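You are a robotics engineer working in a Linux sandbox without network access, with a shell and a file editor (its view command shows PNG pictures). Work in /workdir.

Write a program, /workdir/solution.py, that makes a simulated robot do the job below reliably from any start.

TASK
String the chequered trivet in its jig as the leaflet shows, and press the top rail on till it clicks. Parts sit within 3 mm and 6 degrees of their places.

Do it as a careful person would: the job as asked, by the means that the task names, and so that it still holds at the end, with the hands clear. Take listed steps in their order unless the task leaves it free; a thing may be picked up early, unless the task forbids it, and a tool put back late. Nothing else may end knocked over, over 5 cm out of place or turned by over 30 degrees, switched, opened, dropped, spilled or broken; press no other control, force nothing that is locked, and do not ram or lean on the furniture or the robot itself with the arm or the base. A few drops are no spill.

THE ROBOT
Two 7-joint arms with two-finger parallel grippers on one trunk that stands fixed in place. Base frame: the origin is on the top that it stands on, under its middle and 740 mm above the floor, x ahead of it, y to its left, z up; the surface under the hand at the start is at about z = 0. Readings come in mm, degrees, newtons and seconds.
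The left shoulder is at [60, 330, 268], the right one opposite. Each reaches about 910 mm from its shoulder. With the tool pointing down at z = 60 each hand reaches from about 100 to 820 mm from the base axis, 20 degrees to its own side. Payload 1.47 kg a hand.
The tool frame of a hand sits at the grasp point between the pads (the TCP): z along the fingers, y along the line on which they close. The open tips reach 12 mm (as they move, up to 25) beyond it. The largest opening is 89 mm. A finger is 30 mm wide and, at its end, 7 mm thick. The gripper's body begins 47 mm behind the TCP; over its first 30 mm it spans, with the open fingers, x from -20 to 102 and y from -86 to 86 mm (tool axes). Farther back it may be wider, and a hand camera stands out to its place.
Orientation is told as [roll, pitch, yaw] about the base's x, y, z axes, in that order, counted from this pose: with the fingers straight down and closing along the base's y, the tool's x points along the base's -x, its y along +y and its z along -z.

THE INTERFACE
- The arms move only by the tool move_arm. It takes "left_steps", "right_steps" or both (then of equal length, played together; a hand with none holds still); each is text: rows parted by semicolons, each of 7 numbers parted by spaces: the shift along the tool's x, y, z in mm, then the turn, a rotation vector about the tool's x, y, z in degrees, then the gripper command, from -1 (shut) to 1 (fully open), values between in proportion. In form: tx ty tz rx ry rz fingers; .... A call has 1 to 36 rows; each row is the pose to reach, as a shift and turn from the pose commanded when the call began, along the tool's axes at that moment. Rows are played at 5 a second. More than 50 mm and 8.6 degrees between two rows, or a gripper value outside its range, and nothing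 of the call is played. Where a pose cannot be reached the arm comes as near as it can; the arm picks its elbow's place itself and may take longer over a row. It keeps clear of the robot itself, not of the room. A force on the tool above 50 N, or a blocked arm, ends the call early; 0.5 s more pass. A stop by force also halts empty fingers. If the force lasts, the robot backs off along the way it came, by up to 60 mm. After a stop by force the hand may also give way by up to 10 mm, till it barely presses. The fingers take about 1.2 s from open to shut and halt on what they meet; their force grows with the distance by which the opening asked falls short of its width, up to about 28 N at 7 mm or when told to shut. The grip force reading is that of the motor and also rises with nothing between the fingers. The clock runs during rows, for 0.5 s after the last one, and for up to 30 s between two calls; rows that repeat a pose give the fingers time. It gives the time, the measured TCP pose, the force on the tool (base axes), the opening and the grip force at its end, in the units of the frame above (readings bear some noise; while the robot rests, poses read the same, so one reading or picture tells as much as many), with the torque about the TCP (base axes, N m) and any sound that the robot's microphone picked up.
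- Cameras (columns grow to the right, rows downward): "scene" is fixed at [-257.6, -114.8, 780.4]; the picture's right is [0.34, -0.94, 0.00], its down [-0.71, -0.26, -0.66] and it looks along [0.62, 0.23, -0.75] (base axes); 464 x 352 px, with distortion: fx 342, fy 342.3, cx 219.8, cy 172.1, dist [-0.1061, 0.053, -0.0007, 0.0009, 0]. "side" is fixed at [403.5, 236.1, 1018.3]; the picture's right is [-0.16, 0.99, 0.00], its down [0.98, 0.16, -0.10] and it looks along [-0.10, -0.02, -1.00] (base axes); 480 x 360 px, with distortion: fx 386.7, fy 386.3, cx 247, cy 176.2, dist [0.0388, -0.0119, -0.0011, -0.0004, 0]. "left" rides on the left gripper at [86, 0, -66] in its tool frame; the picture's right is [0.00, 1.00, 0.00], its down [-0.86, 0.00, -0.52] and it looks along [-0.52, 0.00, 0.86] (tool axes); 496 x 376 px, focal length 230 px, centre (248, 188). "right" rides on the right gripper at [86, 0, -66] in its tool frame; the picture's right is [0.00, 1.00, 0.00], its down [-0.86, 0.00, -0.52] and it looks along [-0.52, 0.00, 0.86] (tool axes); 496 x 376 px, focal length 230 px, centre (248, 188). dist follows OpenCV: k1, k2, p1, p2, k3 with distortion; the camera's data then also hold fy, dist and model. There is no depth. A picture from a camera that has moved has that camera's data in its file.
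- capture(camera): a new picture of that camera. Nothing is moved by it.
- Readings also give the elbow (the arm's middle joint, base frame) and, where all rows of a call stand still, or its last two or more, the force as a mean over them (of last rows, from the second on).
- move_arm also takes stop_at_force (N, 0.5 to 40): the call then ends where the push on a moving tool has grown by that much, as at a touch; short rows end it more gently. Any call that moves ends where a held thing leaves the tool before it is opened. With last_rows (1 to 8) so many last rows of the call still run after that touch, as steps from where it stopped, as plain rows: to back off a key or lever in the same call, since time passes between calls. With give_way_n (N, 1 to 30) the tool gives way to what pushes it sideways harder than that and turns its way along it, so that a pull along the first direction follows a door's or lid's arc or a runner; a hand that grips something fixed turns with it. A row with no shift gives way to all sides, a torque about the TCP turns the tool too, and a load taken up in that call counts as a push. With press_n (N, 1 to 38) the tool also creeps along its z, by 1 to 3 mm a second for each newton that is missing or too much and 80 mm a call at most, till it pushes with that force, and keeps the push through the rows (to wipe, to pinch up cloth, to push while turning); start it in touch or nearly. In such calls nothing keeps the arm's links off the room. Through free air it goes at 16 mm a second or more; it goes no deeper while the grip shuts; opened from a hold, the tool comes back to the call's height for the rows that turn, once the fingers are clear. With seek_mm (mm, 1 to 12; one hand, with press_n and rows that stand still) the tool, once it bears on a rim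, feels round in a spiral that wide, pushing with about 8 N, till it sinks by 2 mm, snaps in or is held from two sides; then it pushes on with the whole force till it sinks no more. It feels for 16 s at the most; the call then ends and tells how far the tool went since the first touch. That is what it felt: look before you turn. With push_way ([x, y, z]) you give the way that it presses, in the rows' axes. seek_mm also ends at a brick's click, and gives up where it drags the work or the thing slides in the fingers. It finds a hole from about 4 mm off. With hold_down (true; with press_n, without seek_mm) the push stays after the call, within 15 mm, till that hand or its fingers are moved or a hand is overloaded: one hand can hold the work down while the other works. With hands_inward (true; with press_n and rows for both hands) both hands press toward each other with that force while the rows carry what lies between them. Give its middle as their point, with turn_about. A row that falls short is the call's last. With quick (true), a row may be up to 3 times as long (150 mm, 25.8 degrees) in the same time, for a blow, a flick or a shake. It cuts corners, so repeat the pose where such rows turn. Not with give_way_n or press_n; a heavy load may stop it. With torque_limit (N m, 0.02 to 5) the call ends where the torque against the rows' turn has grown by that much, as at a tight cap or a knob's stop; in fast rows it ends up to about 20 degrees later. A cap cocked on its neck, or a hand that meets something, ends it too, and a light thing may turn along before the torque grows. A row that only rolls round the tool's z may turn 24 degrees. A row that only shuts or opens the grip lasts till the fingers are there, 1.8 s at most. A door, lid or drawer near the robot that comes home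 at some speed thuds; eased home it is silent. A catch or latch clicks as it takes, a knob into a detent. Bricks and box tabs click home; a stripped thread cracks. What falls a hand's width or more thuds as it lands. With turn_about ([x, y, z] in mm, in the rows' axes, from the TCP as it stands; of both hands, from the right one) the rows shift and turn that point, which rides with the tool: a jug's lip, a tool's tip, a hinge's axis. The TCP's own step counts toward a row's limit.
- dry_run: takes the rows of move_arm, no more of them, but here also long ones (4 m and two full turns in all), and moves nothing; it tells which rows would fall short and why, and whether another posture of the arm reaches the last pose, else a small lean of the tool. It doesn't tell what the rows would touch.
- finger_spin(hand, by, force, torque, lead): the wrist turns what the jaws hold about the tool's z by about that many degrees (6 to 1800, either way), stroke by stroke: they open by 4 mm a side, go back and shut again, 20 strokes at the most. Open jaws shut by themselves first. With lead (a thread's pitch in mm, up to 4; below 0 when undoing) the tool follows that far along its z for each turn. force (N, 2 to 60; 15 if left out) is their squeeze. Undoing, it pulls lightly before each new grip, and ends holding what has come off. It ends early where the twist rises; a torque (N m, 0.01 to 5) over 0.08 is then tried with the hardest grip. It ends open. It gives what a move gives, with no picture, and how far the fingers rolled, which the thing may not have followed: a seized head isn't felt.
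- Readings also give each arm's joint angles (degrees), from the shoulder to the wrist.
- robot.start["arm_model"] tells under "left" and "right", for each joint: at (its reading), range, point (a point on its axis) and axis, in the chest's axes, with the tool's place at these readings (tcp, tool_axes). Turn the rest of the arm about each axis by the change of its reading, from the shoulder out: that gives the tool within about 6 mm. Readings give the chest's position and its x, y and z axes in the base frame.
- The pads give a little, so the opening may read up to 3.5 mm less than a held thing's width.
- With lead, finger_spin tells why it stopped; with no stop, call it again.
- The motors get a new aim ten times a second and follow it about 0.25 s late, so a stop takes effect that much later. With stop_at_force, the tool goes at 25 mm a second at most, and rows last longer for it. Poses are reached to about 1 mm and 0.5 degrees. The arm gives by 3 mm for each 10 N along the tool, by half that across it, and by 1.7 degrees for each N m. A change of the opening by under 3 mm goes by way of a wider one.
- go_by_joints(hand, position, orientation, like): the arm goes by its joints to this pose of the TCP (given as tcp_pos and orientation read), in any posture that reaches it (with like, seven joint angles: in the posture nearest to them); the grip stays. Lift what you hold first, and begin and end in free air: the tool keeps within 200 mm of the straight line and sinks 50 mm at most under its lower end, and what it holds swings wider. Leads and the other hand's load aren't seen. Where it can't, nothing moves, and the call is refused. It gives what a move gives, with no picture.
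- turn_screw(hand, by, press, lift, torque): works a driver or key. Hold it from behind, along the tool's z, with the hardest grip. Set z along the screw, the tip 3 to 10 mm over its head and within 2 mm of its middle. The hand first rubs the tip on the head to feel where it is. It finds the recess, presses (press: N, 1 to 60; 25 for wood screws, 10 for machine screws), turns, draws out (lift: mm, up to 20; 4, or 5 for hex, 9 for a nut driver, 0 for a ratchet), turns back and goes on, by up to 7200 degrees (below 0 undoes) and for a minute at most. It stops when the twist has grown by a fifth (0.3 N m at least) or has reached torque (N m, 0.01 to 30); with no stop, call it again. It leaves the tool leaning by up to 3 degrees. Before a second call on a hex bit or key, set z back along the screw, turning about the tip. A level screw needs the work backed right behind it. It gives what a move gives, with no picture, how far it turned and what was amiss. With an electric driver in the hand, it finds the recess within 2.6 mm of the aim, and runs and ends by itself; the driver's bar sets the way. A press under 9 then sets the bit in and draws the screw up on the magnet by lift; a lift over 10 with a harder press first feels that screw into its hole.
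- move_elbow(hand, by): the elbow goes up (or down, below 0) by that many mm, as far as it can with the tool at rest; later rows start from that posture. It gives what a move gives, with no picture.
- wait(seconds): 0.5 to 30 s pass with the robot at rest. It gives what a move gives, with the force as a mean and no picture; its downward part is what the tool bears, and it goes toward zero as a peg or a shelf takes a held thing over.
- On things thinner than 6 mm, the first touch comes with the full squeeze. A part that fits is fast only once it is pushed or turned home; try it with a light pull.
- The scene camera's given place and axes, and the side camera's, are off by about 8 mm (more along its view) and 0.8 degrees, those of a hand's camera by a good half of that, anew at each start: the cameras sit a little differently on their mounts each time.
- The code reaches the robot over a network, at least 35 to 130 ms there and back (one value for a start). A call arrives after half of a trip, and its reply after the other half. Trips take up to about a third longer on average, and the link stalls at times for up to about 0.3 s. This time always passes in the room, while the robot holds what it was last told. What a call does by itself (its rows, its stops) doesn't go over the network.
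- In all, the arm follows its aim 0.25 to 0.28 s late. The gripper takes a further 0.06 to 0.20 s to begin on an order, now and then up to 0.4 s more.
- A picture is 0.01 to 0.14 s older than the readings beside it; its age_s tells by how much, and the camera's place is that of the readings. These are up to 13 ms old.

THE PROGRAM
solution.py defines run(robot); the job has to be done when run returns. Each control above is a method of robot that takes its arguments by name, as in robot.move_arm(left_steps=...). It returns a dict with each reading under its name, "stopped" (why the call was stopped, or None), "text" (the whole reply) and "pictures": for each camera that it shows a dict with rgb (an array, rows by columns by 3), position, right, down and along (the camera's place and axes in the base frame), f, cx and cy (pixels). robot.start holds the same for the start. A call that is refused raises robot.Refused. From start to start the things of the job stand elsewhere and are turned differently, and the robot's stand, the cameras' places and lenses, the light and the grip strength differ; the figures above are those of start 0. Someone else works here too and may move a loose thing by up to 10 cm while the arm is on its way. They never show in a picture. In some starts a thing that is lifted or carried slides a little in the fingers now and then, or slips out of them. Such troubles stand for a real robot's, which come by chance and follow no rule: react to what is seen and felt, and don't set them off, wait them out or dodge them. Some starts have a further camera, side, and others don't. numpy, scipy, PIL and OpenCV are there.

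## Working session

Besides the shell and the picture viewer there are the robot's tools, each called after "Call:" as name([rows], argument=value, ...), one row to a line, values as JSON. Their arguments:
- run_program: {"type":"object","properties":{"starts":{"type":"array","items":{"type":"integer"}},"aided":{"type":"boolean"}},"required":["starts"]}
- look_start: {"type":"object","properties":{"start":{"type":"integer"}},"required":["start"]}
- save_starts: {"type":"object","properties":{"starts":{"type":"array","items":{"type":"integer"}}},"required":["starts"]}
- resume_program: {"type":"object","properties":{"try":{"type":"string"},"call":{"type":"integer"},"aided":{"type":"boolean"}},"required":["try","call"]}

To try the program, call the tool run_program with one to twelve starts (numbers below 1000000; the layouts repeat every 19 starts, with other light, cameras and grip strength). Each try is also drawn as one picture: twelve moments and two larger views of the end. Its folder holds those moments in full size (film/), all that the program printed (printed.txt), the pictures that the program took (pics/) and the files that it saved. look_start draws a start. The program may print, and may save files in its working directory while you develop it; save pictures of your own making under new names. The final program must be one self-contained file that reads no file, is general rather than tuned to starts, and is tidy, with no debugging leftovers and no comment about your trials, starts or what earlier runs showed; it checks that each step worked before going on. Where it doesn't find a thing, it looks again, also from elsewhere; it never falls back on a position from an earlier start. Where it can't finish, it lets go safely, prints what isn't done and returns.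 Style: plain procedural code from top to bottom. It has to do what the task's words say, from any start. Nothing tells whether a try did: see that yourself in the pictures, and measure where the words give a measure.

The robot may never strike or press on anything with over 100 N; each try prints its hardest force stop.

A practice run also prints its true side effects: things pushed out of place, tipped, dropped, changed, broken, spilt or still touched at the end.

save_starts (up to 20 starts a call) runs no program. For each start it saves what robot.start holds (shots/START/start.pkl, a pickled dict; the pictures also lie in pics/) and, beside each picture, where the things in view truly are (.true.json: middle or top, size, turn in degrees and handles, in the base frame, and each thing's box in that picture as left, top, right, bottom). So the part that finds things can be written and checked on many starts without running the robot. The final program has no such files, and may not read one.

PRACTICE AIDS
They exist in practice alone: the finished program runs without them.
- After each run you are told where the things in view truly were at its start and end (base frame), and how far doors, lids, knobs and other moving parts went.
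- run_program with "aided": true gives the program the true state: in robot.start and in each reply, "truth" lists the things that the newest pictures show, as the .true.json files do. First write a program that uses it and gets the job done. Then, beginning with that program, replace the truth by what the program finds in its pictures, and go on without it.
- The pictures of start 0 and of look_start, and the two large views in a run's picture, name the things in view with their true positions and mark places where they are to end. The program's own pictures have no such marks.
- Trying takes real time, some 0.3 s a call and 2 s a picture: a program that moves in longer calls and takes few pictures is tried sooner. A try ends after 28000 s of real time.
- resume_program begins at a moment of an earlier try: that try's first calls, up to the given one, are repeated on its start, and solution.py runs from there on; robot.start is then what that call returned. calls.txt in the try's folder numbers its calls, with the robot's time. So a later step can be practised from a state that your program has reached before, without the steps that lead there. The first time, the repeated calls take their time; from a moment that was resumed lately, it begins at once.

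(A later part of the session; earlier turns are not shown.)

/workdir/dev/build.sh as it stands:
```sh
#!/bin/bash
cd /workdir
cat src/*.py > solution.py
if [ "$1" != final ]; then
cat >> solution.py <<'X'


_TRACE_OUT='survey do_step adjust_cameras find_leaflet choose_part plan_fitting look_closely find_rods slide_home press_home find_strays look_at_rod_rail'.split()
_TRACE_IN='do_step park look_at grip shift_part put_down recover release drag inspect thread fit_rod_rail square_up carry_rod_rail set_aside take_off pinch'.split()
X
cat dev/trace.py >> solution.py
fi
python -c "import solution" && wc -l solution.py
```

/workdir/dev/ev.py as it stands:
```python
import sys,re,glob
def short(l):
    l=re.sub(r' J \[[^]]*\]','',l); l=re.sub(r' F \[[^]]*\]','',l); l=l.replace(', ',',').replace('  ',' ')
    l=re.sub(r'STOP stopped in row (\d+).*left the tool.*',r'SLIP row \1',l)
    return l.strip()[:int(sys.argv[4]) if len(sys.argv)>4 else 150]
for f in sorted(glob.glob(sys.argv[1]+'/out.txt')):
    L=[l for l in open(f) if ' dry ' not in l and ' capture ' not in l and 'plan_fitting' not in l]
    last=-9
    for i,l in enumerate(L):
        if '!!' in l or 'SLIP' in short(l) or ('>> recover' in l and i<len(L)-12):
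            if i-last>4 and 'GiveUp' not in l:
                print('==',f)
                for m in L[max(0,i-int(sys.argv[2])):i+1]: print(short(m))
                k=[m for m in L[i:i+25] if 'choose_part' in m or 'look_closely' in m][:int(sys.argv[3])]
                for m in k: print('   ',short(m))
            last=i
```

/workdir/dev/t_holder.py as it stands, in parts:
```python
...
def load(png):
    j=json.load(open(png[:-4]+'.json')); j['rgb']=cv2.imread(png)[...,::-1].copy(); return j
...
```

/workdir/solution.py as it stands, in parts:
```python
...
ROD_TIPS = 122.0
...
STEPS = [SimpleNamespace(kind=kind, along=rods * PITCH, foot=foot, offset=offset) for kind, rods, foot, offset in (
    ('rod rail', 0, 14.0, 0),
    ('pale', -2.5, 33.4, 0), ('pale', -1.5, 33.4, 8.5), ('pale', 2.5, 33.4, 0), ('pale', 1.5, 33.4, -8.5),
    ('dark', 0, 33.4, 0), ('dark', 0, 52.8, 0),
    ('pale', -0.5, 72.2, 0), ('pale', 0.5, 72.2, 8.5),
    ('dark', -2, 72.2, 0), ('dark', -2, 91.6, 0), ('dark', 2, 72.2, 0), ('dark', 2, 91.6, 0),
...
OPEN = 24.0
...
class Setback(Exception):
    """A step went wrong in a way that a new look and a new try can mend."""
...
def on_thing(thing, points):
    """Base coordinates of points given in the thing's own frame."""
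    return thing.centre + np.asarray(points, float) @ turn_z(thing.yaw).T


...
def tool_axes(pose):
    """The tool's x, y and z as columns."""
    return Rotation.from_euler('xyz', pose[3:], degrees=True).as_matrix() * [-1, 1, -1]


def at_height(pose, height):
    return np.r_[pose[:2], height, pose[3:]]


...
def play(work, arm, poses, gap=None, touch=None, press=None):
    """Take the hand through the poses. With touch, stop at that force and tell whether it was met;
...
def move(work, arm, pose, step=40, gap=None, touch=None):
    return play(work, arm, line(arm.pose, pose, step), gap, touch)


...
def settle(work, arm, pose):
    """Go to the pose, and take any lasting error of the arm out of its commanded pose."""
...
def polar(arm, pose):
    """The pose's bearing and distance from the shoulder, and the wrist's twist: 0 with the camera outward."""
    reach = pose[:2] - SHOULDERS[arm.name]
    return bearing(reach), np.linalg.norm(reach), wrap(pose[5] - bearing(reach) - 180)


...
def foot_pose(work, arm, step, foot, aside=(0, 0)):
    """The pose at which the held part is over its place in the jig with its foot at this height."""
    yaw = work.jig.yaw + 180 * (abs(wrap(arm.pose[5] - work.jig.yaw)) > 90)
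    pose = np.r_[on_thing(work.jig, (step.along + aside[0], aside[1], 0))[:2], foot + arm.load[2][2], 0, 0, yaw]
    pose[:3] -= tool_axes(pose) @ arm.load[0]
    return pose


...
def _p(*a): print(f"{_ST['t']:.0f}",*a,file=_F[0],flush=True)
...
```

Call:
run_program(starts=[34,35,37], aided=true)

```text
start 34: the program ran to its end; ended at 764 s after 567 calls; force stops 0; side effects: none; picture: runs/029_start34/film.png
truly, at the start (base frame, mm): rod rail middle [442.0, 185.0, 72.0], turned -82.0 degrees; large pale block middle [450.0, -4.0, 19.0], turned 76.0 degrees; large dark block middle [158.0, 36.0, 10.0], turned -128.0 degrees; large pale block middle [469.0, 55.0, 19.0], turned -75.0 degrees; large dark block middle [344.0, -419.0, 10.0], turned -169.0 degrees; large pale block middle [390.0, 346.0, 19.0], turned 36.0 degrees; large dark block middle [260.0, -225.0, 10.0], turned 92.0 degrees; large pale block middle [132.0, 124.0, 19.0], turned 48.0 degrees; large dark block middle [449.0, -316.0, 10.0], turned 158.0 degrees; large pale block middle [182.0, -121.0, 19.0], turned -8.0 degrees; large dark block middle [152.0, -428.0, 10.0], turned 36.0 degrees; large pale block middle [325.0, 218.0, 19.0], turned -34.0 degrees; large dark block middle [258.0, -29.0, 10.0], turned -68.0 degrees; top rail middle [311.0, -356.0, 10.0], turned -167.0 degrees; rail holder middle [442.0, 185.0, 13.0], turned -82.0 degrees; trivet leaflet middle [599.0, -10.0, 133.0], turned -88.0 degrees
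truly, at the end (base frame, mm): rod rail middle [330.0, -60.0, 68.0], turned -90.0 degrees; large pale block middle [330.0, -108.0, 52.0], turned 90.0 degrees; large dark block middle [330.0, -60.0, 62.0], turned -90.0 degrees; large pale block middle [330.0, -11.0, 52.0], turned -90.0 degrees; large dark block middle [330.0, -21.0, 81.0], turned -90.0 degrees; large pale block middle [330.0, -70.0, 91.0], turned -90.0 degrees; large dark block middle [330.0, -99.0, 81.0], turned 91.0 degrees; large pale block middle [330.0, -31.0, 52.0], turned 90.0 degrees; large dark block middle [330.0, -99.0, 100.0], turned -89.0 degrees; large pale block middle [329.0, -89.0, 52.0], turned 90.0 degrees; large dark block middle [330.0, -20.0, 100.0], turned -90.0 degrees; large pale block middle [329.0, -50.0, 91.0], turned -90.0 degrees; large dark block middle [329.0, -60.0, 43.0], turned -90.0 degrees; top rail middle [330.0, -60.0, 120.0], turned 90.0 degrees; axle middle [460.0, -835.0, 69.0], turned -90.0 degrees; ribbed roller middle [350.0, -845.0, 25.0], turned -90.0 degrees
Trying again, as the part slipped out of the fingers.
Trying again, as the part slipped out of the fingers.
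Trying again, as the part slipped out of the fingers.
Trying again, as the part slipped out of the fingers.
The trivet is strung and the top rail has clicked.

start 35: the program ran to its end; ended at 838 s after 583 calls; force stops 0; side effects: none; picture: runs/029_start35/film.png
truly, at the start (base frame, mm): rod rail middle [470.0, 97.0, 72.0], turned -74.0 degrees; large pale block middle [202.0, -21.0, 19.0], turned -20.0 degrees; large dark block middle [287.0, -384.0, 10.0], turned 100.0 degrees; large pale block middle [152.0, 169.0, 19.0], turned 69.0 degrees; large dark block middle [362.0, -354.0, 10.0], turned -107.0 degrees; large pale block middle [235.0, 44.0, 19.0], turned -162.0 degrees; large dark block middle [214.0, -293.0, 10.0], turned -33.0 degrees; large pale block middle [162.0, 89.0, 19.0], turned 98.0 degrees; large dark block middle [342.0, -410.0, 10.0], turned -59.0 degrees; large pale block middle [300.0, 227.0, 19.0], turned 6.0 degrees; large dark block middle [258.0, -201.0, 10.0], turned -114.0 degrees; large pale block middle [418.0, -157.0, 19.0], turned 94.0 degrees; large dark block middle [263.0, -585.0, 10.0], turned -41.0 degrees; top rail middle [202.0, -367.0, 10.0], turned 32.0 degrees; rail holder middle [470.0, 97.0, 13.0], turned -74.0 degrees; ribbed roller middle [275.0, -945.0, 25.0], turned -90.0 degrees
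truly, at the end (base frame, mm): rod rail middle [330.0, -160.0, 68.0], turned -90.0 degrees; large pale block middle [331.0, -189.0, 52.0], turned -91.0 degrees; large dark block middle [331.0, -199.0, 81.0], turned 90.0 degrees; large pale block middle [331.0, -169.0, 91.0], turned 91.0 degrees; large dark block middle [331.0, -199.0, 100.0], turned -90.0 degrees; large pale block middle [330.0, -111.0, 52.0], turned -90.0 degrees; large dark block middle [330.0, -160.0, 62.0], turned 90.0 degrees; large pale block middle [330.0, -130.0, 52.0], turned 89.0 degrees; large dark block middle [330.0, -120.0, 81.0], turned 90.0 degrees; large pale block middle [330.0, -150.0, 91.0], turned -90.0 degrees; large dark block middle [330.0, -159.0, 43.0], turned 92.0 degrees; large pale block middle [331.0, -208.0, 52.0], turned 90.0 degrees; top rail middle [330.0, -160.0, 120.0], turned 90.0 degrees
Trying again, as the part slipped out of the fingers.
Trying again, as the part slipped out of the fingers.
Trying again, as the left hand did not get there: .
Trying again, as the part slipped out of the fingers.
Trying again, as the part slipped out of the fingers.
Trying again, as the fingers did not shut on the part.
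Trying again, as the part slipped out of the fingers.
The trivet is strung and the top rail has clicked.

start 37: the program ran to its end; ended at 599 s after 440 calls; force stops 0; side effects: none; picture: runs/029_start37/film.png
truly, at the start (base frame, mm): rod rail middle [437.0, 147.0, 72.0], turned -109.0 degrees; large pale block middle [55.0, 190.0, 19.0], turned -4.0 degrees; large dark block middle [248.0, 143.0, 10.0], turned -166.0 degrees; large pale block middle [245.0, 72.0, 19.0], turned 138.0 degrees; large dark block middle [456.0, -239.0, 10.0], turned -26.0 degrees; large pale block middle [314.0, 267.0, 19.0], turned -33.0 degrees; large dark block middle [381.0, -219.0, 10.0], turned -87.0 degrees; large pale block middle [240.0, -88.0, 19.0], turned -113.0 degrees; large dark block middle [467.0, -108.0, 10.0], turned -93.0 degrees; large pale block middle [254.0, -40.0, 19.0], turned -21.0 degrees; large dark block middle [166.0, 28.0, 10.0], turned 173.0 degrees; large pale block middle [281.0, 185.0, 19.0], turned 128.0 degrees; large dark block middle [313.0, -173.0, 10.0], turned -129.0 degrees; top rail middle [403.0, -98.0, 10.0], turned 124.0 degrees; rail holder middle [437.0, 147.0, 13.0], turned -109.0 degrees; trivet leaflet middle [610.0, -9.0, 133.0], turned -88.0 degrees
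truly, at the end (base frame, mm): rod rail middle [330.0, -10.0, 68.0], turned -90.0 degrees; large pale block middle [330.0, 0.0, 91.0], turned -90.0 degrees; large dark block middle [330.0, -9.0, 43.0], turned -90.0 degrees; large pale block middle [330.0, 39.0, 52.0], turned 90.0 degrees; large dark block middle [330.0, 29.0, 100.0], turned 90.0 degrees; large pale block middle [330.0, -19.0, 91.0], turned -91.0 degrees; large dark block middle [330.0, 29.0, 81.0], turned -90.0 degrees; large pale block middle [331.0, -39.0, 52.0], turned -91.0 degrees; large dark block middle [330.0, -48.0, 100.0], turned -90.0 degrees; large pale block middle [330.0, -58.0, 52.0], turned -91.0 degrees; large dark block middle [330.0, -48.0, 81.0], turned -91.0 degrees; large pale block middle [330.0, 20.0, 52.0], turned 90.0 degrees; large dark block middle [330.0, -10.0, 62.0], turned -90.0 degrees; top rail middle [330.0, -10.0, 120.0], turned -90.0 degrees; axle middle [460.0, -785.0, 69.0], turned -90.0 degrees; axle middle [460.0, -830.0, 69.0], turned -90.0 degrees
Trying again, as the part slipped out of the fingers.
Trying again, as the part slipped out of the fingers.
Trying again, as the part slipped out of the fingers.
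Trying again, as the part slipped out of the fingers.
The trivet is strung and the top rail has clicked.
```

```bash
cd /workdir && for s in 34 35 37; do echo == $s; grep -E "DROP|landed|press_home|take_off|>> pinch" runs/029_start$s/out.txt | cut -c1-150; done; grep -B12 -A3 "did not get there" runs/029_start35/out.txt | cut -c1-220 | head -40
```

```text
== 34
243 DROP pale [-4.1 0.8]
245 landed pale[127, -42, 6]y29t90
261 << press_home left <pale 29.25 33.4> = False
446 DROP pale [-0.8 1.8]
449 landed
462 >> pinch left 18.25 117.20 30
471 << press_home left <pale 9.75 72.2> = True
607 DROP dark [0.6 -0.1]
609 landed
621 << press_home right <dark 39.0 91.6> = True
636 DROP top rail [1.6 1.7]
638 landed top [323, -59, 130]y-90t21
650 << press_home right <top rail 0.0 111.0> = False
734 >> pinch right -43 87.40 30
745 >> pinch right 43 87.40 30
== 35
140 DROP pale [0.9 -1.7]
143 landed
159 >> pinch right -48.75 78.40 30
172 << press_home right <pale -48.75 33.4> = True
388 DROP dark [-1.1 1.0]
391 landed
407 << press_home right <dark 0.0 52.8> = True
491 DROP pale [1.2 1.5]
493 landed
507 >> pinch left -9.75 117.20 30
517 << press_home left <pale -9.75 72.2> = True
537 DROP pale [0.6 0.4]
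540 landed
554 >> pinch left 18.25 117.20 30
565 << press_home left <pale 9.75 72.2> = True
760 DROP top rail [0.9 0.2]
762 landed top [330, -160, 121]y90t0
806 << press_home right <top rail 0.0 111.0> = True
806 >> pinch right -43 87.40 30
817 >> pinch right 43 87.40 30
== 37
124 DROP pale [1.5 -0.6]
127 landed
142 >> pinch right -48.75 78.40 30
153 << press_home right <pale -48.75 33.4> = True
192 DROP pale [-0.0 -0.4]
194 landed
209 >> pinch right 48.75 78.40 30
220 << press_home right <pale 48.75 33.4> = True
416 DROP dark [-1.5 0.1]
418 landed
432 << press_home right <dark -39.0 72.2> = True
446 DROP dark [1.0 1.0]
448 landed dark[325, -48, 126]y-90t34
460 << press_home right <dark -39.0 91.6> = True
569 >> pinch right -43 87.40 30
579 >> pinch right 43 87.40 30
```

```bash
cd /workdir && grep -n "did not get" runs/029_start35/out.txt | head -3; grep -n '!!' runs/029_start35/out.txt | head; python dev/ev.py runs/029_start35 8 2 200 | head -60
```

```text
127:143 !! thread Setback('the part slipped out of the fingers')
392:391 !! thread Setback('the part slipped out of the fingers')
500:493 !! thread Setback('the part slipped out of the fingers')
552:540 !! thread Setback('the part slipped out of the fingers')
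660:637 !! grip Setback('the fingers did not shut on the part')
801:762 !! thread Setback('the part slipped out of the fingers')
== runs/029_start35/out.txt
138  #82 mv r 5 [419.1,-156.6,107.9] [0.0,0.0,-88.8] gap 12.5
139  #83 mv r 5 [330.9,-209.2,182.3] [-0.2,0.1,-89.8] gap 12.5
139 >> thread right <pale -48.75 33.4>
140  #84 mv r 1 [332.7,-207.3,174.2] [-0.3,0.0,-89.8] gap 12.5
140 DROP pale [0.9 -1.7]
142  #85 mv r 1 [332.6,-207.4,174.2] [-0.3,0.0,-89.8] gap 16.6
143  #86 mv r 1 [332.2,-207.6,175.2] [-0.3,0.0,-89.8] gap 24.3
143 landed
143 !! thread Setback('the part slipped out of the fingers')
== runs/029_start35/out.txt
384  #256 mv r 5 [211.3,-57.8,89.9] [0.0,0.0,-164.9] gap 12.3
388  #257 mv r 13 [328.7,-158.0,167.1] [0.0,0.2,-90.3] gap 12.3
388 >> thread right <dark 0.0 52.8>
388  #258 mv r 1 [328.2,-160.5,167.1] [0.1,0.2,-90.4] gap 12.3
388 DROP dark [-1.1 1.0]
390  #259 mv r 1 [328.3,-160.3,167.1] [0.1,0.2,-90.2] gap 16.2
391  #260 mv r 1 [328.2,-160.3,167.1] [0.1,0.2,-90.2] gap 24.4
391 landed
391 !! thread Setback('the part slipped out of the fingers')
    407 << choose_part pale = <pale [152.7 170.7 19.5] y70 h39 m0.94 d803 t0>
    424 << look_closely . <pale [152.7 170.7 19.5] y70 h39 m0.94 d803 t1> = <pale [152.6 168.9 19.5] y70 h39 m0.79 d540 t1>
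== runs/029_start35/out.txt
443  #299 mv l 4 [147.1,171.1,80.5] [0.4,-0.2,69.2] gap 24.2
444  #300 mv l 1 [150.7,169.5,78.7] [-0.2,0.2,69.1] gap 24.2
446  #302 mv l 7 [152.2,171.3,43.9] [0.0,0.0,69.2] gap 24.2 8
448  #303 mv l 1 [152.0,171.3,43.8] [0.0,0.1,69.2] gap 12.5
449  #304 mv l 5 [152.2,168.0,103.0] [0.0,0.1,69.2] gap 12.5
452  #305 mv l 10 [213.0,51.3,130.9] [0.1,0.3,138.7] gap 12.5
455  #306 mv l 10 [275.5,-64.6,156.9] [0.0,-0.1,-152.3] gap 12.5
457  #307 mv l 9 [311.9,-129.4,172.2] [0.1,0.0,-113.0] gap 12.5
457 >> recover
    473 << choose_part pale = <pale [209.8 -98.5 19.5] y21 h39 m0.89 d469 t0>
    475 << look_closely . <pale [209.8 -98.5 19.5] y21 h39 m0.89 d469 t1> = <pale [210.2 -98.8 19.5] y19 h39 m0.87 d468 t1>
== runs/029_start35/out.txt
488  #333 mv l 9 [263.7,-132.4,183.0] [0.2,0.1,151.0] gap 12.5
490  #334 mv l 9 [330.1,-171.0,181.9] [0.0,0.0,89.9] gap 12.5
490 >> thread left <pale -9.75 72.2>
491  #335 mv l 1 [329.2,-170.6,175.5] [0.0,-0.1,90.0] gap 12.5
491 DROP pale [1.2 1.5]
492  #336 mv l 1 [329.3,-170.7,175.6] [-0.1,-0.1,90.0] gap 16.5
493  #337 mv l 1 [329.3,-170.7,175.6] [-0.1,-0.1,90.0] gap 24.4
493 landed
493 !! thread Setback('the part slipped out of the fingers')
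== runs/029_start35/out.txt
533  #368 mv l 9 [308.2,77.6,183.2] [-0.3,-0.1,142.7] gap 12.8
536  #369 mv l 8 [331.6,-142.6,181.3] [0.1,-0.1,89.9] gap 12.8
536 >> thread left <pale 9.75 72.2>
537  #370 mv l 1 [331.2,-141.8,177.2] [0.1,-0.1,89.9] gap 12.8
537 DROP pale [0.6 0.4]
539  #371 mv l 1 [330.8,-143.3,177.2] [0.1,-0.1,89.9] gap 16.4
540  #372 mv l 1 [330.8,-143.2,177.1] [0.0,-0.1,89.9] gap 24.6
540 landed
540 !! thread Setback('the part slipped out of the fingers')
== runs/029_start35/out.txt
628  #435 mv r 11 [334.3,-305.0,176.3] [-0.2,-0.1,-164.4] gap 24.1
630  #436 mv r 11 [341.0,-412.0,176.3] [-0.1,-0.2,121.0] gap 24.1
630 << look_closely . <dark [342.4 -410.1 9.7] y121 h19 m0.91 d518 t1> = <dark [343.1 -409.8 9.7] y122 h19 m0.82 d501 t1>
630 >> grip right <dark [343.1 -409.8 9.7] y122 h19 m0.82 d501 t1> [343.1 -409.8 28.0 0.0 0.0 121.6] 24.00 12
632  #438 mv r 1 [341.9,-411.9,175.8] [0.0,-0.2,121.2] gap 24.1
```

```bash
cd /workdir && awk '$1>=407 && $1<=475' runs/029_start35/out.txt | cut -c1-260; grep -n "^30[5-8]\b" runs/029_start35/calls.txt | cut -c1-600
```

```text
407   #270 mv r 4 [328.9, -159.1, 176.1] [0.1, 0.2, -90.2] F [0.6, -0.3, 0.5] gap 24.0 J [41, -27, -8, 151, -4, 55, -54]   
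407 << press_home right <dark 0.0 52.8> = True
407 << do_step <dark 0.0 52.8> = None
407 truth rod [330, -160, 68]y-90t0 pale[330, -190, 52]y-90t0 pale[331, -111, 52]y-90t0 dark[330, -160, 62]y90t0 pale[329, -130, 52]y90t0 dark[330, -159, 43]y92t0 pale[330, -209, 52]y90t0
407 truth rod [330, -160, 68]y-90t0 pale[330, -190, 52]y-90t0 pale[331, -111, 52]y-90t0 dark[330, -160, 62]y90t0 pale[329, -130, 52]y90t0 dark[330, -159, 43]y92t0 pale[330, -209, 52]y90t0
407 >> do_step <pale -9.75 72.2>
407 << choose_part pale = <pale [152.7 170.7 19.5] y70 h39 m0.94 d803 t0>
407   #271 dry right hand would fall short: row 9, 10 (row 9: the arm would meet the other arm; short by 8.0 mm and 1.0 degrees; another posture of the arm reaches the last pose)
407   #272 dry right hand would fall short: row 9, 10 (row 9: the arm would meet the other arm; short by 8.0 mm and 1.0 degrees; another posture of the arm reaches the last pose)
407 >> park right
407   #273 dry every row is in reach
411   #274 mv r 10 [339.1, -485.0, 250.7] [0.0, -0.1, -157.7] F [1.3, 0.0, 0.6] gap 24.0 J [5, -35, -28, 141, -16, 72, -36]   
414   #275 mv r 10 [61.0, -650.5, 328.6] [-0.1, 0.1, 135.1] F [0.9, -0.6, 0.0] gap 24.0 J [-31, -45, -40, 127, -27, 90, -16]   
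416   #276 elbow r [-17.2, -233.7, 539.9] J [-61, -34, -21, 129, -12, 83, -33] 
416   #277 dry left hand would fall short: row 19 (row 19: the arm would meet the robot's body; short by 4.0 mm and 0.0 degrees; another posture of the arm reaches the last pose)
416   #278 dry left hand would fall short: row 20 (row 20: the arm would meet the robot's body; short by 6.0 mm and 0.0 degrees; another posture of the arm reaches the last pose)
416   #279 dry left hand would fall short: row 19 (row 19: the arm would meet the robot's body; short by 4.0 mm and 0.0 degrees; another posture of the arm reaches the last pose)
416   #280 dry left hand would fall short: row 20 (row 20: the arm would meet the robot's body; short by 6.0 mm and 0.0 degrees; another posture of the arm reaches the last pose)
416 << plan_fitting <pale [152.7 170.7 19.5] y70 h39 m0.94 d803 t0> <pale -9.75 72.2> = None
416 >> look_at [152.7 170.7 19.5] 250
416   #281 dry every row is in reach
420   #282 mv r 14 [453.9, -326.6, 247.1] [0.1, 10.6, -140.5] F [-0.2, -0.3, 0.0] gap 24.0 J [-15, -22, 11, 137, 14, 57, -51]   
424   #283 mv r 14 [173.4, 113.6, 179.5] [0.0, 20.0, -70.6] F [-1.4, 0.4, -1.1] gap 24.0 J [26, -11, 45, 139, 34, 38, -62]   
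424   #284 capture {'camera': 'right'}
424 << look_closely . <pale [152.7 170.7 19.5] y70 h39 m0.94 d803 t1> = <pale [152.6 168.9 19.5] y70 h39 m0.79 d540 t1>
424   #285 dry right hand would fall short: row 8 (row 8: the arm would meet the other arm; short by 43.0 mm and 2.0 degrees; another posture of the arm reaches the last pose)
424   #286 dry right hand would fall short: row 8 (row 8: the arm would meet the other arm; short by 43.0 mm and 2.0 degrees; another posture of the arm reaches the last pose)
424 >> park right
424   #287 dry every row is in reach
429   #288 mv r 14 [451.0, -331.3, 247.5] [0.1, 11.0, -141.3] F [-0.2, -0.1, -0.2] gap 24.0 J [-16, -22, 11, 138, 14, 57, -51]   
433   #289 mv r 14 [59.7, -649.3, 329.0] [-0.2, -0.2, 135.0] F [-0.2, 0.2, -0.3] gap 24.0 J [-61, -34, -21, 128, -12, 84, -33]   
433   #290 dry every row is in reach
433   #291 dry left hand would fall short: row 17, 18, 19, 20, 21 (row 17: joint 1 at its end (1 is at the shoulder); short by 8.0 mm and 0.0 degrees; another posture of the arm reaches the last pose)
433   #292 dry left hand would fall short: row 20 (row 20: the arm would meet the robot's body; short by 6.0 mm and 0.0 degrees; another posture of the arm reaches the last pose)
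433   #293 dry every row is in reach
433   #294 dry every row is in reach
433 << plan_fitting <pale [152.6 168.9 19.5] y70 h39 m0.79 d540 t1> <pale -9.75 72.2> = <plan left yaw 70 gap 24.0>
437   #295 mv l 8 [324.3, 295.6, 229.8] [0.0, 0.0, 124.0] F [0.0, -0.1, 0.5] gap 24.2 J [-8, -43, 13, 152, 9, 71, -58]   
439   #296 mv l 8 [150.1, 169.9, 174.5] [0.1, -0.1, 69.6] F [0.0, -0.2, -0.1] gap 24.2 J [32, -70, 25, 169, 24, 80, -74]   
439   #297 capture {'camera': 'left'}
439 << look_closely . <pale [152.6 168.9 19.5] y70 h39 m0.79 d540 t2> = <pale [151.9 168.9 19.5] y69 h39 m0.88 d446 t2>
439 >> grip left <pale [151.9 168.9 19.5] y69 h39 m0.88 d446 t2> [151.9 168.9 45.0 0.0 0.0 69.1] 24.00 12
440   #298 mv l 1 [149.9, 170.8, 174.3] [0.2, -0.1, 69.1] F [0.0, 0.0, 0.6] gap 24.2 J [32, -70, 25, 170, 24, 80, -74]   
443   #299 mv l 4 [147.1, 171.1, 80.5] [0.4, -0.2, 69.2] F [0.0, 0.0, 0.4] gap 24.2 J [108, -86, -64, 178, -64, 88, -5]   
444   #300 mv l 1 [150.7, 169.5, 78.7] [-0.2, 0.2, 69.1] F [-0.5, -1.2, 0.1] gap 24.2 J [107, -86, -65, 178, -65, 87, -6]   
444   #301 capture {'camera': 'left'}
446   #302 mv l 7 [152.2, 171.3, 43.9] [0.0, 0.0, 69.2] F [0.0, 0.2, 0.0] gap 24.2 J [105, -81, -77, 179, -77, 81, -6] 8  
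448   #303 mv l 1 [152.0, 171.3, 43.8] [0.0, 0.1, 69.2] F [0.2, -0.1, -0.1] gap 12.5 J [105, -81, -77, 180, -77, 81, -6]   
449   #304 mv l 5 [152.2, 168.0, 103.0] [0.0, 0.1, 69.2] F [0.0, 0.0, 1.3] gap 12.5 J [110, -88, -58, 175, -58, 90, -5]   
452   #305 mv l 10 [213.0, 51.3, 130.9] [0.1, 0.3, 138.7] F [-0.2, 0.4, -0.5] gap 12.5 J [132, -55, -67, 151, -54, 70, 62]   
455   #306 mv l 10 [275.5, -64.6, 156.9] [0.0, -0.1, -152.3] F [0.2, -0.3, -0.3] gap 12.5 J [158, -30, -90, 126, -35, 60, 115]   
457   #307 mv l 9 [311.9, -129.4, 172.2] [0.1, 0.0, -113.0] F [-0.7, 0.1, -0.1] gap 12.5 J [176, -57, -90, 105, -58, 82, 166]   
457 >> recover
457 >> set_aside left 20
457   #308 dry every row is in reach
458   #309 mv l 1 [311.9, -129.7, 190.6] [0.0, -0.2, -113.0] F [0.7, -0.5, 0.2] gap 12.5 J [175, -56, -88, 104, -56, 83, 165]   
458   #310 dry every row is in reach
458 >> put_down left [208.3 -100.1 63.8 0.0 0.0 199.3] 20
460   #311 mv l 7 [208.3, -100.0, 124.2] [0.2, 0.0, -160.6] F [-0.2, 0.1, 0.1] gap 12.5 J [173, -62, -86, 124, -65, 78, 134]   
461   #312 mv l 2 [206.7, -100.5, 78.9] [0.2, 0.0, -160.5] F [0.2, -0.3, -0.1] gap 12.5 J [175, -65, -92, 125, -70, 74, 136]   
462   #313 mv l 1 [207.7, -99.8, 79.8] [0.2, -0.1, -160.5] F [0.4, -0.4, 0.2] gap 12.5 J [175, -65, -92, 125, -70, 74, 136]   
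466   #314 mv l 19 [208.7, -99.1, 46.5] [0.1, 0.0, -160.7] F [0.2, 0.1, 0.6] gap 12.5 J [175, -79, -91, 125, -81, 83, 139] 4 TOUCH 
466 >> release left 22
467   #315 mv l 1 [209.0, -99.1, 46.5] [0.1, 0.0, -160.7] F [0.5, 0.4, 0.1] gap 21.4 J [175, -78, -91, 125, -81, 82, 139]   
469   #316 mv l 6 [205.8, -98.6, 174.4] [0.2, -0.1, -160.7] F [0.5, 0.2, 0.3] gap 21.4 J [175, -71, -76, 120, -66, 92, 137]   
471   #317 elbow l [91.3, 282.8, 558.5] J [169, -3, -98, 126, -4, 54, 93] 
471 >> inspect [208.3 -100.0 175.0] 300 (<jig [330.3 -159.6 7.0] y90 h14 m0.00 d0 t0>)
471 >> look_at [208.3 -100.0 0.0] 300
471   #318 dry every row is in reach
473   #319 mv l 2 [202.1, -101.2, 219.0] [0.1, 4.8, -160.9] F [-0.4, 0.5, 0.6] gap 23.5 J [171, 14, -101, 121, 10, 62, 84]   
473   #320 capture {'camera': 'left'}
473 << find_strays . <jig [330.3 -159.6 7.0] y90 h14 m0.00 d0 t0> = ()
473 << choose_part pale = <pale [209.8 -98.5 19.5] y21 h39 m0.89 d469 t0>
473   #321 dry every row is in reach
473   #322 dry every row is in reach
473 << plan_fitting <pale [209.8 -98.5 19.5] y21 h39 m0.89 d469 t0> <pale -9.75 72.2> = <plan left yaw 201 gap 24.0>
475   #323 mv l 2 [209.4, -97.8, 173.8] [-0.2, 0.0, -159.3] F [0.0, 0.7, 0.2] gap 23.5 J [156, 11, -88, 125, 14, 55, 81]   
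475   #324 capture {'camera': 'left'}
475 << look_closely . <pale [209.8 -98.5 19.5] y21 h39 m0.89 d469 t1> = <pale [210.2 -98.8 19.5] y19 h39 m0.87 d468 t1>
475 >> grip left <pale [210.2 -98.8 19.5] y19 h39 m0.87 d468 t1> [210.2 -98.8 45.0 0.0 0.0 198.7] 24.00 12
305:305 452.1 s move_arm
306:306 454.8 s move_arm
307:307 456.6 s move_arm
308:308 456.7 s dry_run
```

```bash
cd /workdir && awk '$1>=628 && $1<=660' runs/029_start35/out.txt | grep -v " dry "| cut -c1-220; grep -l "did not get there" runs/02[3-9]*/printed.txt
```

```text
628   #435 mv r 11 [334.3, -305.0, 176.3] [-0.2, -0.1, -164.4] F [0.2, -0.5, 0.4] gap 24.1 J [-11, -38, 15, 158, 11, 60, -20]   
630   #436 mv r 11 [341.0, -412.0, 176.3] [-0.1, -0.2, 121.0] F [-0.3, 0.0, 0.4] gap 24.1 J [-35, -34, 18, 155, 12, 58, 32]   
630   #437 capture {'camera': 'right'}
630 << look_closely . <dark [342.4 -410.1 9.7] y121 h19 m0.91 d518 t1> = <dark [343.1 -409.8 9.7] y122 h19 m0.82 d501 t1>
630 >> grip right <dark [343.1 -409.8 9.7] y122 h19 m0.82 d501 t1> [343.1 -409.8 28.0 0.0 0.0 121.6] 24.00 12
632   #438 mv r 1 [341.9, -411.9, 175.8] [0.0, -0.2, 121.2] F [-0.3, -1.1, 0.3] gap 24.1 J [-35, -34, 18, 155, 12, 58, 32]   
633   #439 mv r 4 [342.4, -411.0, 75.4] [0.0, -0.3, 121.2] F [-0.3, 0.1, 0.8] gap 24.1 J [-36, -18, 22, 163, 12, 35, 34]   
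633   #440 capture {'camera': 'right'}
636   #441 mv r 10 [340.4, -409.6, 29.3] [0.2, 0.1, 121.7] F [-0.8, 0.1, -0.3] gap 24.1 J [-38, -8, 24, 165, 8, 22, 37] 8  
637   #442 mv r 1 [340.6, -409.1, 29.3] [0.2, 0.1, 121.7] F [-0.3, -0.2, 0.1] gap 0.0 J [-38, -8, 24, 165, 8, 22, 37]   
637 !! grip Setback('the fingers did not shut on the part')
637 >> recover
638   #443 mv r 1 [340.5, -409.1, 29.2] [0.2, 0.1, 121.7] F [-0.3, -0.3, 0.4] gap 23.9 J [-38, -8, 24, 165, 8, 22, 37]   
641   #445 mv r 8 [339.4, -408.3, 174.2] [0.1, 0.2, 121.7] F [-0.1, -0.7, -0.5] gap 23.9 J [-36, -35, 19, 156, 13, 58, 32]   
641 >> inspect [343.1 -409.8 9.7] 300 (<jig [330.3 -159.6 7.0] y90 h14 m0.00 d0 t0>)
641 >> look_at [343.1 -409.8 0.0] 300
643   #447 mv r 8 [358.7, -351.2, 209.2] [0.1, 20.0, 74.3] F [-0.2, 0.2, -0.3] gap 23.9 J [-48, -43, 50, 146, 13, 69, 93]   
645   #448 elbow r [-32.3, -287.0, 547.5] J [-15, -29, 22, 146, -9, 68, 113] 
645   #449 capture {'camera': 'right'}
645 << find_strays . <jig [330.3 -159.6 7.0] y90 h14 m0.00 d0 t0> = ()
645 << choose_part dark = <dark [348.7 -472.6 9.7] y120 h19 m0.99 d324 t0>
645 << plan_fitting <dark [348.7 -472.6 9.7] y120 h19 m0.99 d324 t0> <dark 39.0 72.2> = <plan right yaw 120 gap 24.0>
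648   #452 mv r 8 [346.9, -473.4, 174.6] [0.1, 0.2, 120.0] F [-0.1, -0.4, -0.2] gap 23.9 J [-11, -27, -15, 151, -8, 55, 40]   
648   #453 capture {'camera': 'right'}
648 << look_closely . <dark [348.7 -472.6 9.7] y120 h19 m0.99 d324 t1> = <dark [348.8 -472.1 9.7] y120 h19 m0.90 d380 t1>
648 >> grip right <dark [348.8 -472.1 9.7] y120 h19 m0.90 d380 t1> [348.8 -472.1 28.0 0.0 0.0 119.8] 24.00 12
649   #454 mv r 1 [346.9, -473.3, 174.8] [0.1, 0.3, 119.8] F [-0.3, 0.1, 0.3] gap 23.9 J [-11, -27, -15, 151, -8, 55, 41]   
651   #455 mv r 4 [348.2, -470.2, 75.9] [-0.1, -0.1, 119.8] F [-0.4, 0.3, -0.1] gap 23.9 J [-10, -12, -17, 158, -6, 34, 39]   
652   #456 mv r 1 [348.5, -472.2, 74.3] [-0.1, -0.1, 119.8] F [0.1, -0.1, 0.1] gap 23.9 J [-10, -12, -17, 158, -6, 33, 38]   
652   #457 capture {'camera': 'right'}
654   #458 mv r 10 [347.3, -473.0, 27.2] [0.0, -0.1, 119.8] F [1.0, 0.2, 0.4] gap 23.9 J [-8, -2, -18, 160, -1, 22, 34] 8  
656   #459 mv r 1 [347.3, -473.2, 27.4] [0.0, 0.2, 119.9] F [1.1, -1.0, -0.9] gap 12.2 J [-8, -2, -18, 160, -2, 22, 35]   
658   #460 mv r 5 [347.6, -473.6, 89.8] [0.0, 0.2, 119.9] F [0.5, 0.0, 0.2] gap 12.2 J [-10, -15, -17, 158, -7, 37, 39]   
runs/027_start25/printed.txt
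runs/028_start27/printed.txt
runs/029_start35/printed.txt
```

```bash
cd /workdir && cat > dev/exp_turn.py <<'E'

# ---- experiment: let pale blocks fall down their rods turned
_find=find_rods; _rng=[None]
STEPS[:]=STEPS[:9]
def square_up(work): pass
def find_rods(work, arm, step):
    if _rng[0] is None: _rng[0]=np.random.default_rng(int(abs(work.jig.centre[1])*1000))
    r=_rng[0]
    if not getattr(step,'dropped',0) and step.kind=='pale':
        step.dropped=1
        turn=r.choice([10,20,35,55,75,90])*np.sign(-polar(arm,arm.pose)[2])
        pose=foot_pose(work,arm,step,ROD_TIPS+3)
        if step.offset: turn=np.sign(turn)*r.choice([10,15,85,90])
        pose[5]+=turn
        pose[:2]=on_thing(work.jig,(step.along,0,0))[:2]-(tool_axes(pose)@arm.load[0])[:2]
        move(work,arm,at_height(pose,pose[2]+12)); settle(work,arm,pose)
        _p('DROP',step.kind,turn)
        play(work,arm,[arm.pose],arm.width+4)
        arm.load=None; play(work,arm,[arm.pose],OPEN); work.lost_at=on_thing(work.jig,(step.along+step.offset,0,0)); work.rail_holes=np.zeros(3)
        work.robot.capture(camera='scene')
        _p('landed',*[f"{t['name'].replace('large ','')[:4]}{[int(v) for v in t['centre']]}y{t['yaw']:.0f}t{t['tilt']}" for t in _ST['truth'] if t['tilt']>3 and t['tilt']<177 or (np.hypot(*(np.array(t['centre'])-arm.pose[:3])[:2])<14)])
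        raise Setback('the part slipped out of the fingers')
    return _find(work,arm,step)
E
dev/build.sh && cat dev/exp_turn.py >> solution.py
```

```text
1505 solution.py
```

Call:
run_program(starts=[38,39], aided=true)

```text
start 38: the program ran to its end; ended at 569 s after 395 calls; force stops 0; side effects: none; picture: runs/030_start38/film.png
truly, at the start (base frame, mm): rod rail middle [523.0, 174.0, 72.0], turned -153.0 degrees; large pale block middle [454.0, 321.0, 19.0], turned -6.0 degrees; large dark block middle [356.0, -28.0, 10.0], turned -130.0 degrees; large pale block middle [389.0, 95.0, 19.0], turned -141.0 degrees; large dark block middle [233.0, -36.0, 10.0], turned 100.0 degrees; large pale block middle [447.0, 224.0, 19.0], turned 42.0 degrees; large dark block middle [328.0, -114.0, 10.0], turned 151.0 degrees; large pale block middle [250.0, 159.0, 19.0], turned 19.0 degrees; large dark block middle [120.0, -119.0, 10.0], turned -163.0 degrees; large pale block middle [350.0, 367.0, 19.0], turned 83.0 degrees; large dark block middle [326.0, 256.0, 10.0], turned -87.0 degrees; large pale block middle [612.0, 308.0, 19.0], turned 83.0 degrees; large dark block middle [255.0, 26.0, 10.0], turned 153.0 degrees; top rail middle [-2.0, 129.0, 10.0], turned 38.0 degrees; trivet leaflet middle [595.0, 14.0, 133.0], turned -134.0 degrees; rail holder middle [523.0, 174.0, 13.0], turned -153.0 degrees
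truly, at the end (base frame, mm): rod rail middle [333.0, 149.0, 68.0], turned -135.0 degrees; large pale block middle [354.0, 170.0, 52.0], turned 45.0 degrees; large dark block middle [356.0, -28.0, 10.0], turned -130.0 degrees; large pale block middle [298.0, 115.0, 52.0], turned -136.0 degrees; large dark block middle [233.0, -36.0, 10.0], turned 100.0 degrees; large pale block middle [368.0, 183.0, 52.0], turned 45.0 degrees; large dark block middle [328.0, -114.0, 10.0], turned 151.0 degrees; large pale block middle [312.0, 129.0, 52.0], turned -135.0 degrees; large dark block middle [120.0, -119.0, 10.0], turned -163.0 degrees; large pale block middle [327.0, 142.0, 91.0], turned 45.0 degrees; large dark block middle [334.0, 149.0, 43.0], turned -135.0 degrees; large pale block middle [340.0, 156.0, 91.0], turned 45.0 degrees; large dark block middle [333.0, 149.0, 62.0], turned -135.0 degrees; top rail middle [-2.0, 129.0, 10.0], turned 38.0 degrees; trivet leaflet middle [595.0, 14.0, 133.0], turned -134.0 degrees
Trying again, as the part slipped out of the fingers.
Trying again, as the part slipped out of the fingers.
Trying again, as the block sits turned on its rod.
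Trying again, as the part slipped out of the fingers.
Trying again, as the part slipped out of the fingers.
Trying again, as the block sits turned on its rod.
Trying again, as the part slipped out of the fingers.
Trying again, as the part slipped out of the fingers.
Trying again, as the block sits turned on its rod.
The trivet is strung and the top rail has clicked.

start 39: the program ran to its end; ended at 612 s after 419 calls; force stops 0; side effects: none; picture: runs/030_start39/film.png
truly, at the start (base frame, mm): rod rail middle [416.0, 228.0, 72.0], turned -79.0 degrees; large pale block middle [157.0, 79.0, 19.0], turned 72.0 degrees; large dark block middle [258.0, -64.0, 10.0], turned -67.0 degrees; large pale block middle [253.0, -11.0, 19.0], turned -161.0 degrees; large dark block middle [156.0, -284.0, 10.0], turned 36.0 degrees; large pale block middle [347.0, 148.0, 19.0], turned -67.0 degrees; large dark block middle [390.0, -152.0, 10.0], turned 168.0 degrees; large pale block middle [195.0, 113.0, 19.0], turned -8.0 degrees; large dark block middle [429.0, -15.0, 10.0], turned -15.0 degrees; large pale block middle [180.0, 12.0, 19.0], turned -72.0 degrees; large dark block middle [135.0, -80.0, 10.0], turned 5.0 degrees; large pale block middle [262.0, 86.0, 19.0], turned -172.0 degrees; large dark block middle [411.0, -209.0, 10.0], turned -60.0 degrees; top rail middle [427.0, -378.0, 10.0], turned 71.0 degrees; trivet leaflet middle [592.0, -34.0, 133.0], turned -90.0 degrees; rail holder middle [416.0, 228.0, 13.0], turned -79.0 degrees
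truly, at the end (base frame, mm): rod rail middle [330.0, -10.0, 68.0], turned -90.0 degrees; large pale block middle [331.0, -1.0, 91.0], turned 90.0 degrees; large dark block middle [330.0, -11.0, 62.0], turned -90.0 degrees; large pale block middle [331.0, -59.0, 52.0], turned -90.0 degrees; large dark block middle [156.0, -284.0, 10.0], turned 36.0 degrees; large pale block middle [330.0, 20.0, 52.0], turned -90.0 degrees; large dark block middle [390.0, -152.0, 10.0], turned 168.0 degrees; large pale block middle [331.0, -20.0, 91.0], turned -90.0 degrees; large dark block middle [330.0, -11.0, 43.0], turned -90.0 degrees; large pale block middle [330.0, 39.0, 52.0], turned -90.0 degrees; large dark block middle [135.0, -80.0, 10.0], turned 5.0 degrees; large pale block middle [330.0, -40.0, 52.0], turned 90.0 degrees; large dark block middle [411.0, -209.0, 10.0], turned -60.0 degrees; top rail middle [427.0, -378.0, 10.0], turned 71.0 degrees; axle middle [460.0, -785.0, 69.0], turned -90.0 degrees; axle middle [460.0, -830.0, 69.0], turned -90.0 degrees
Trying again, as the part slipped out of the fingers.
Trying again, as the block sits turned on its rod.
Trying again, as the part slipped out of the fingers.
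Trying again, as the block sits turned on its rod.
Trying again, as the part slipped out of the fingers.
Trying again, as the block sits turned on its rod.
Trying again, as the part slipped out of the fingers.
Trying again, as the part slipped out of the fingers.
Trying again, as the part slipped out of the fingers.
Trying again, as the block sits turned on its rod.
The trivet is strung and the top rail has clicked.
```

```bash
cd /workdir && cp -r src bak/src_030 && dev/build.sh
```

```text
1505 solution.py
```

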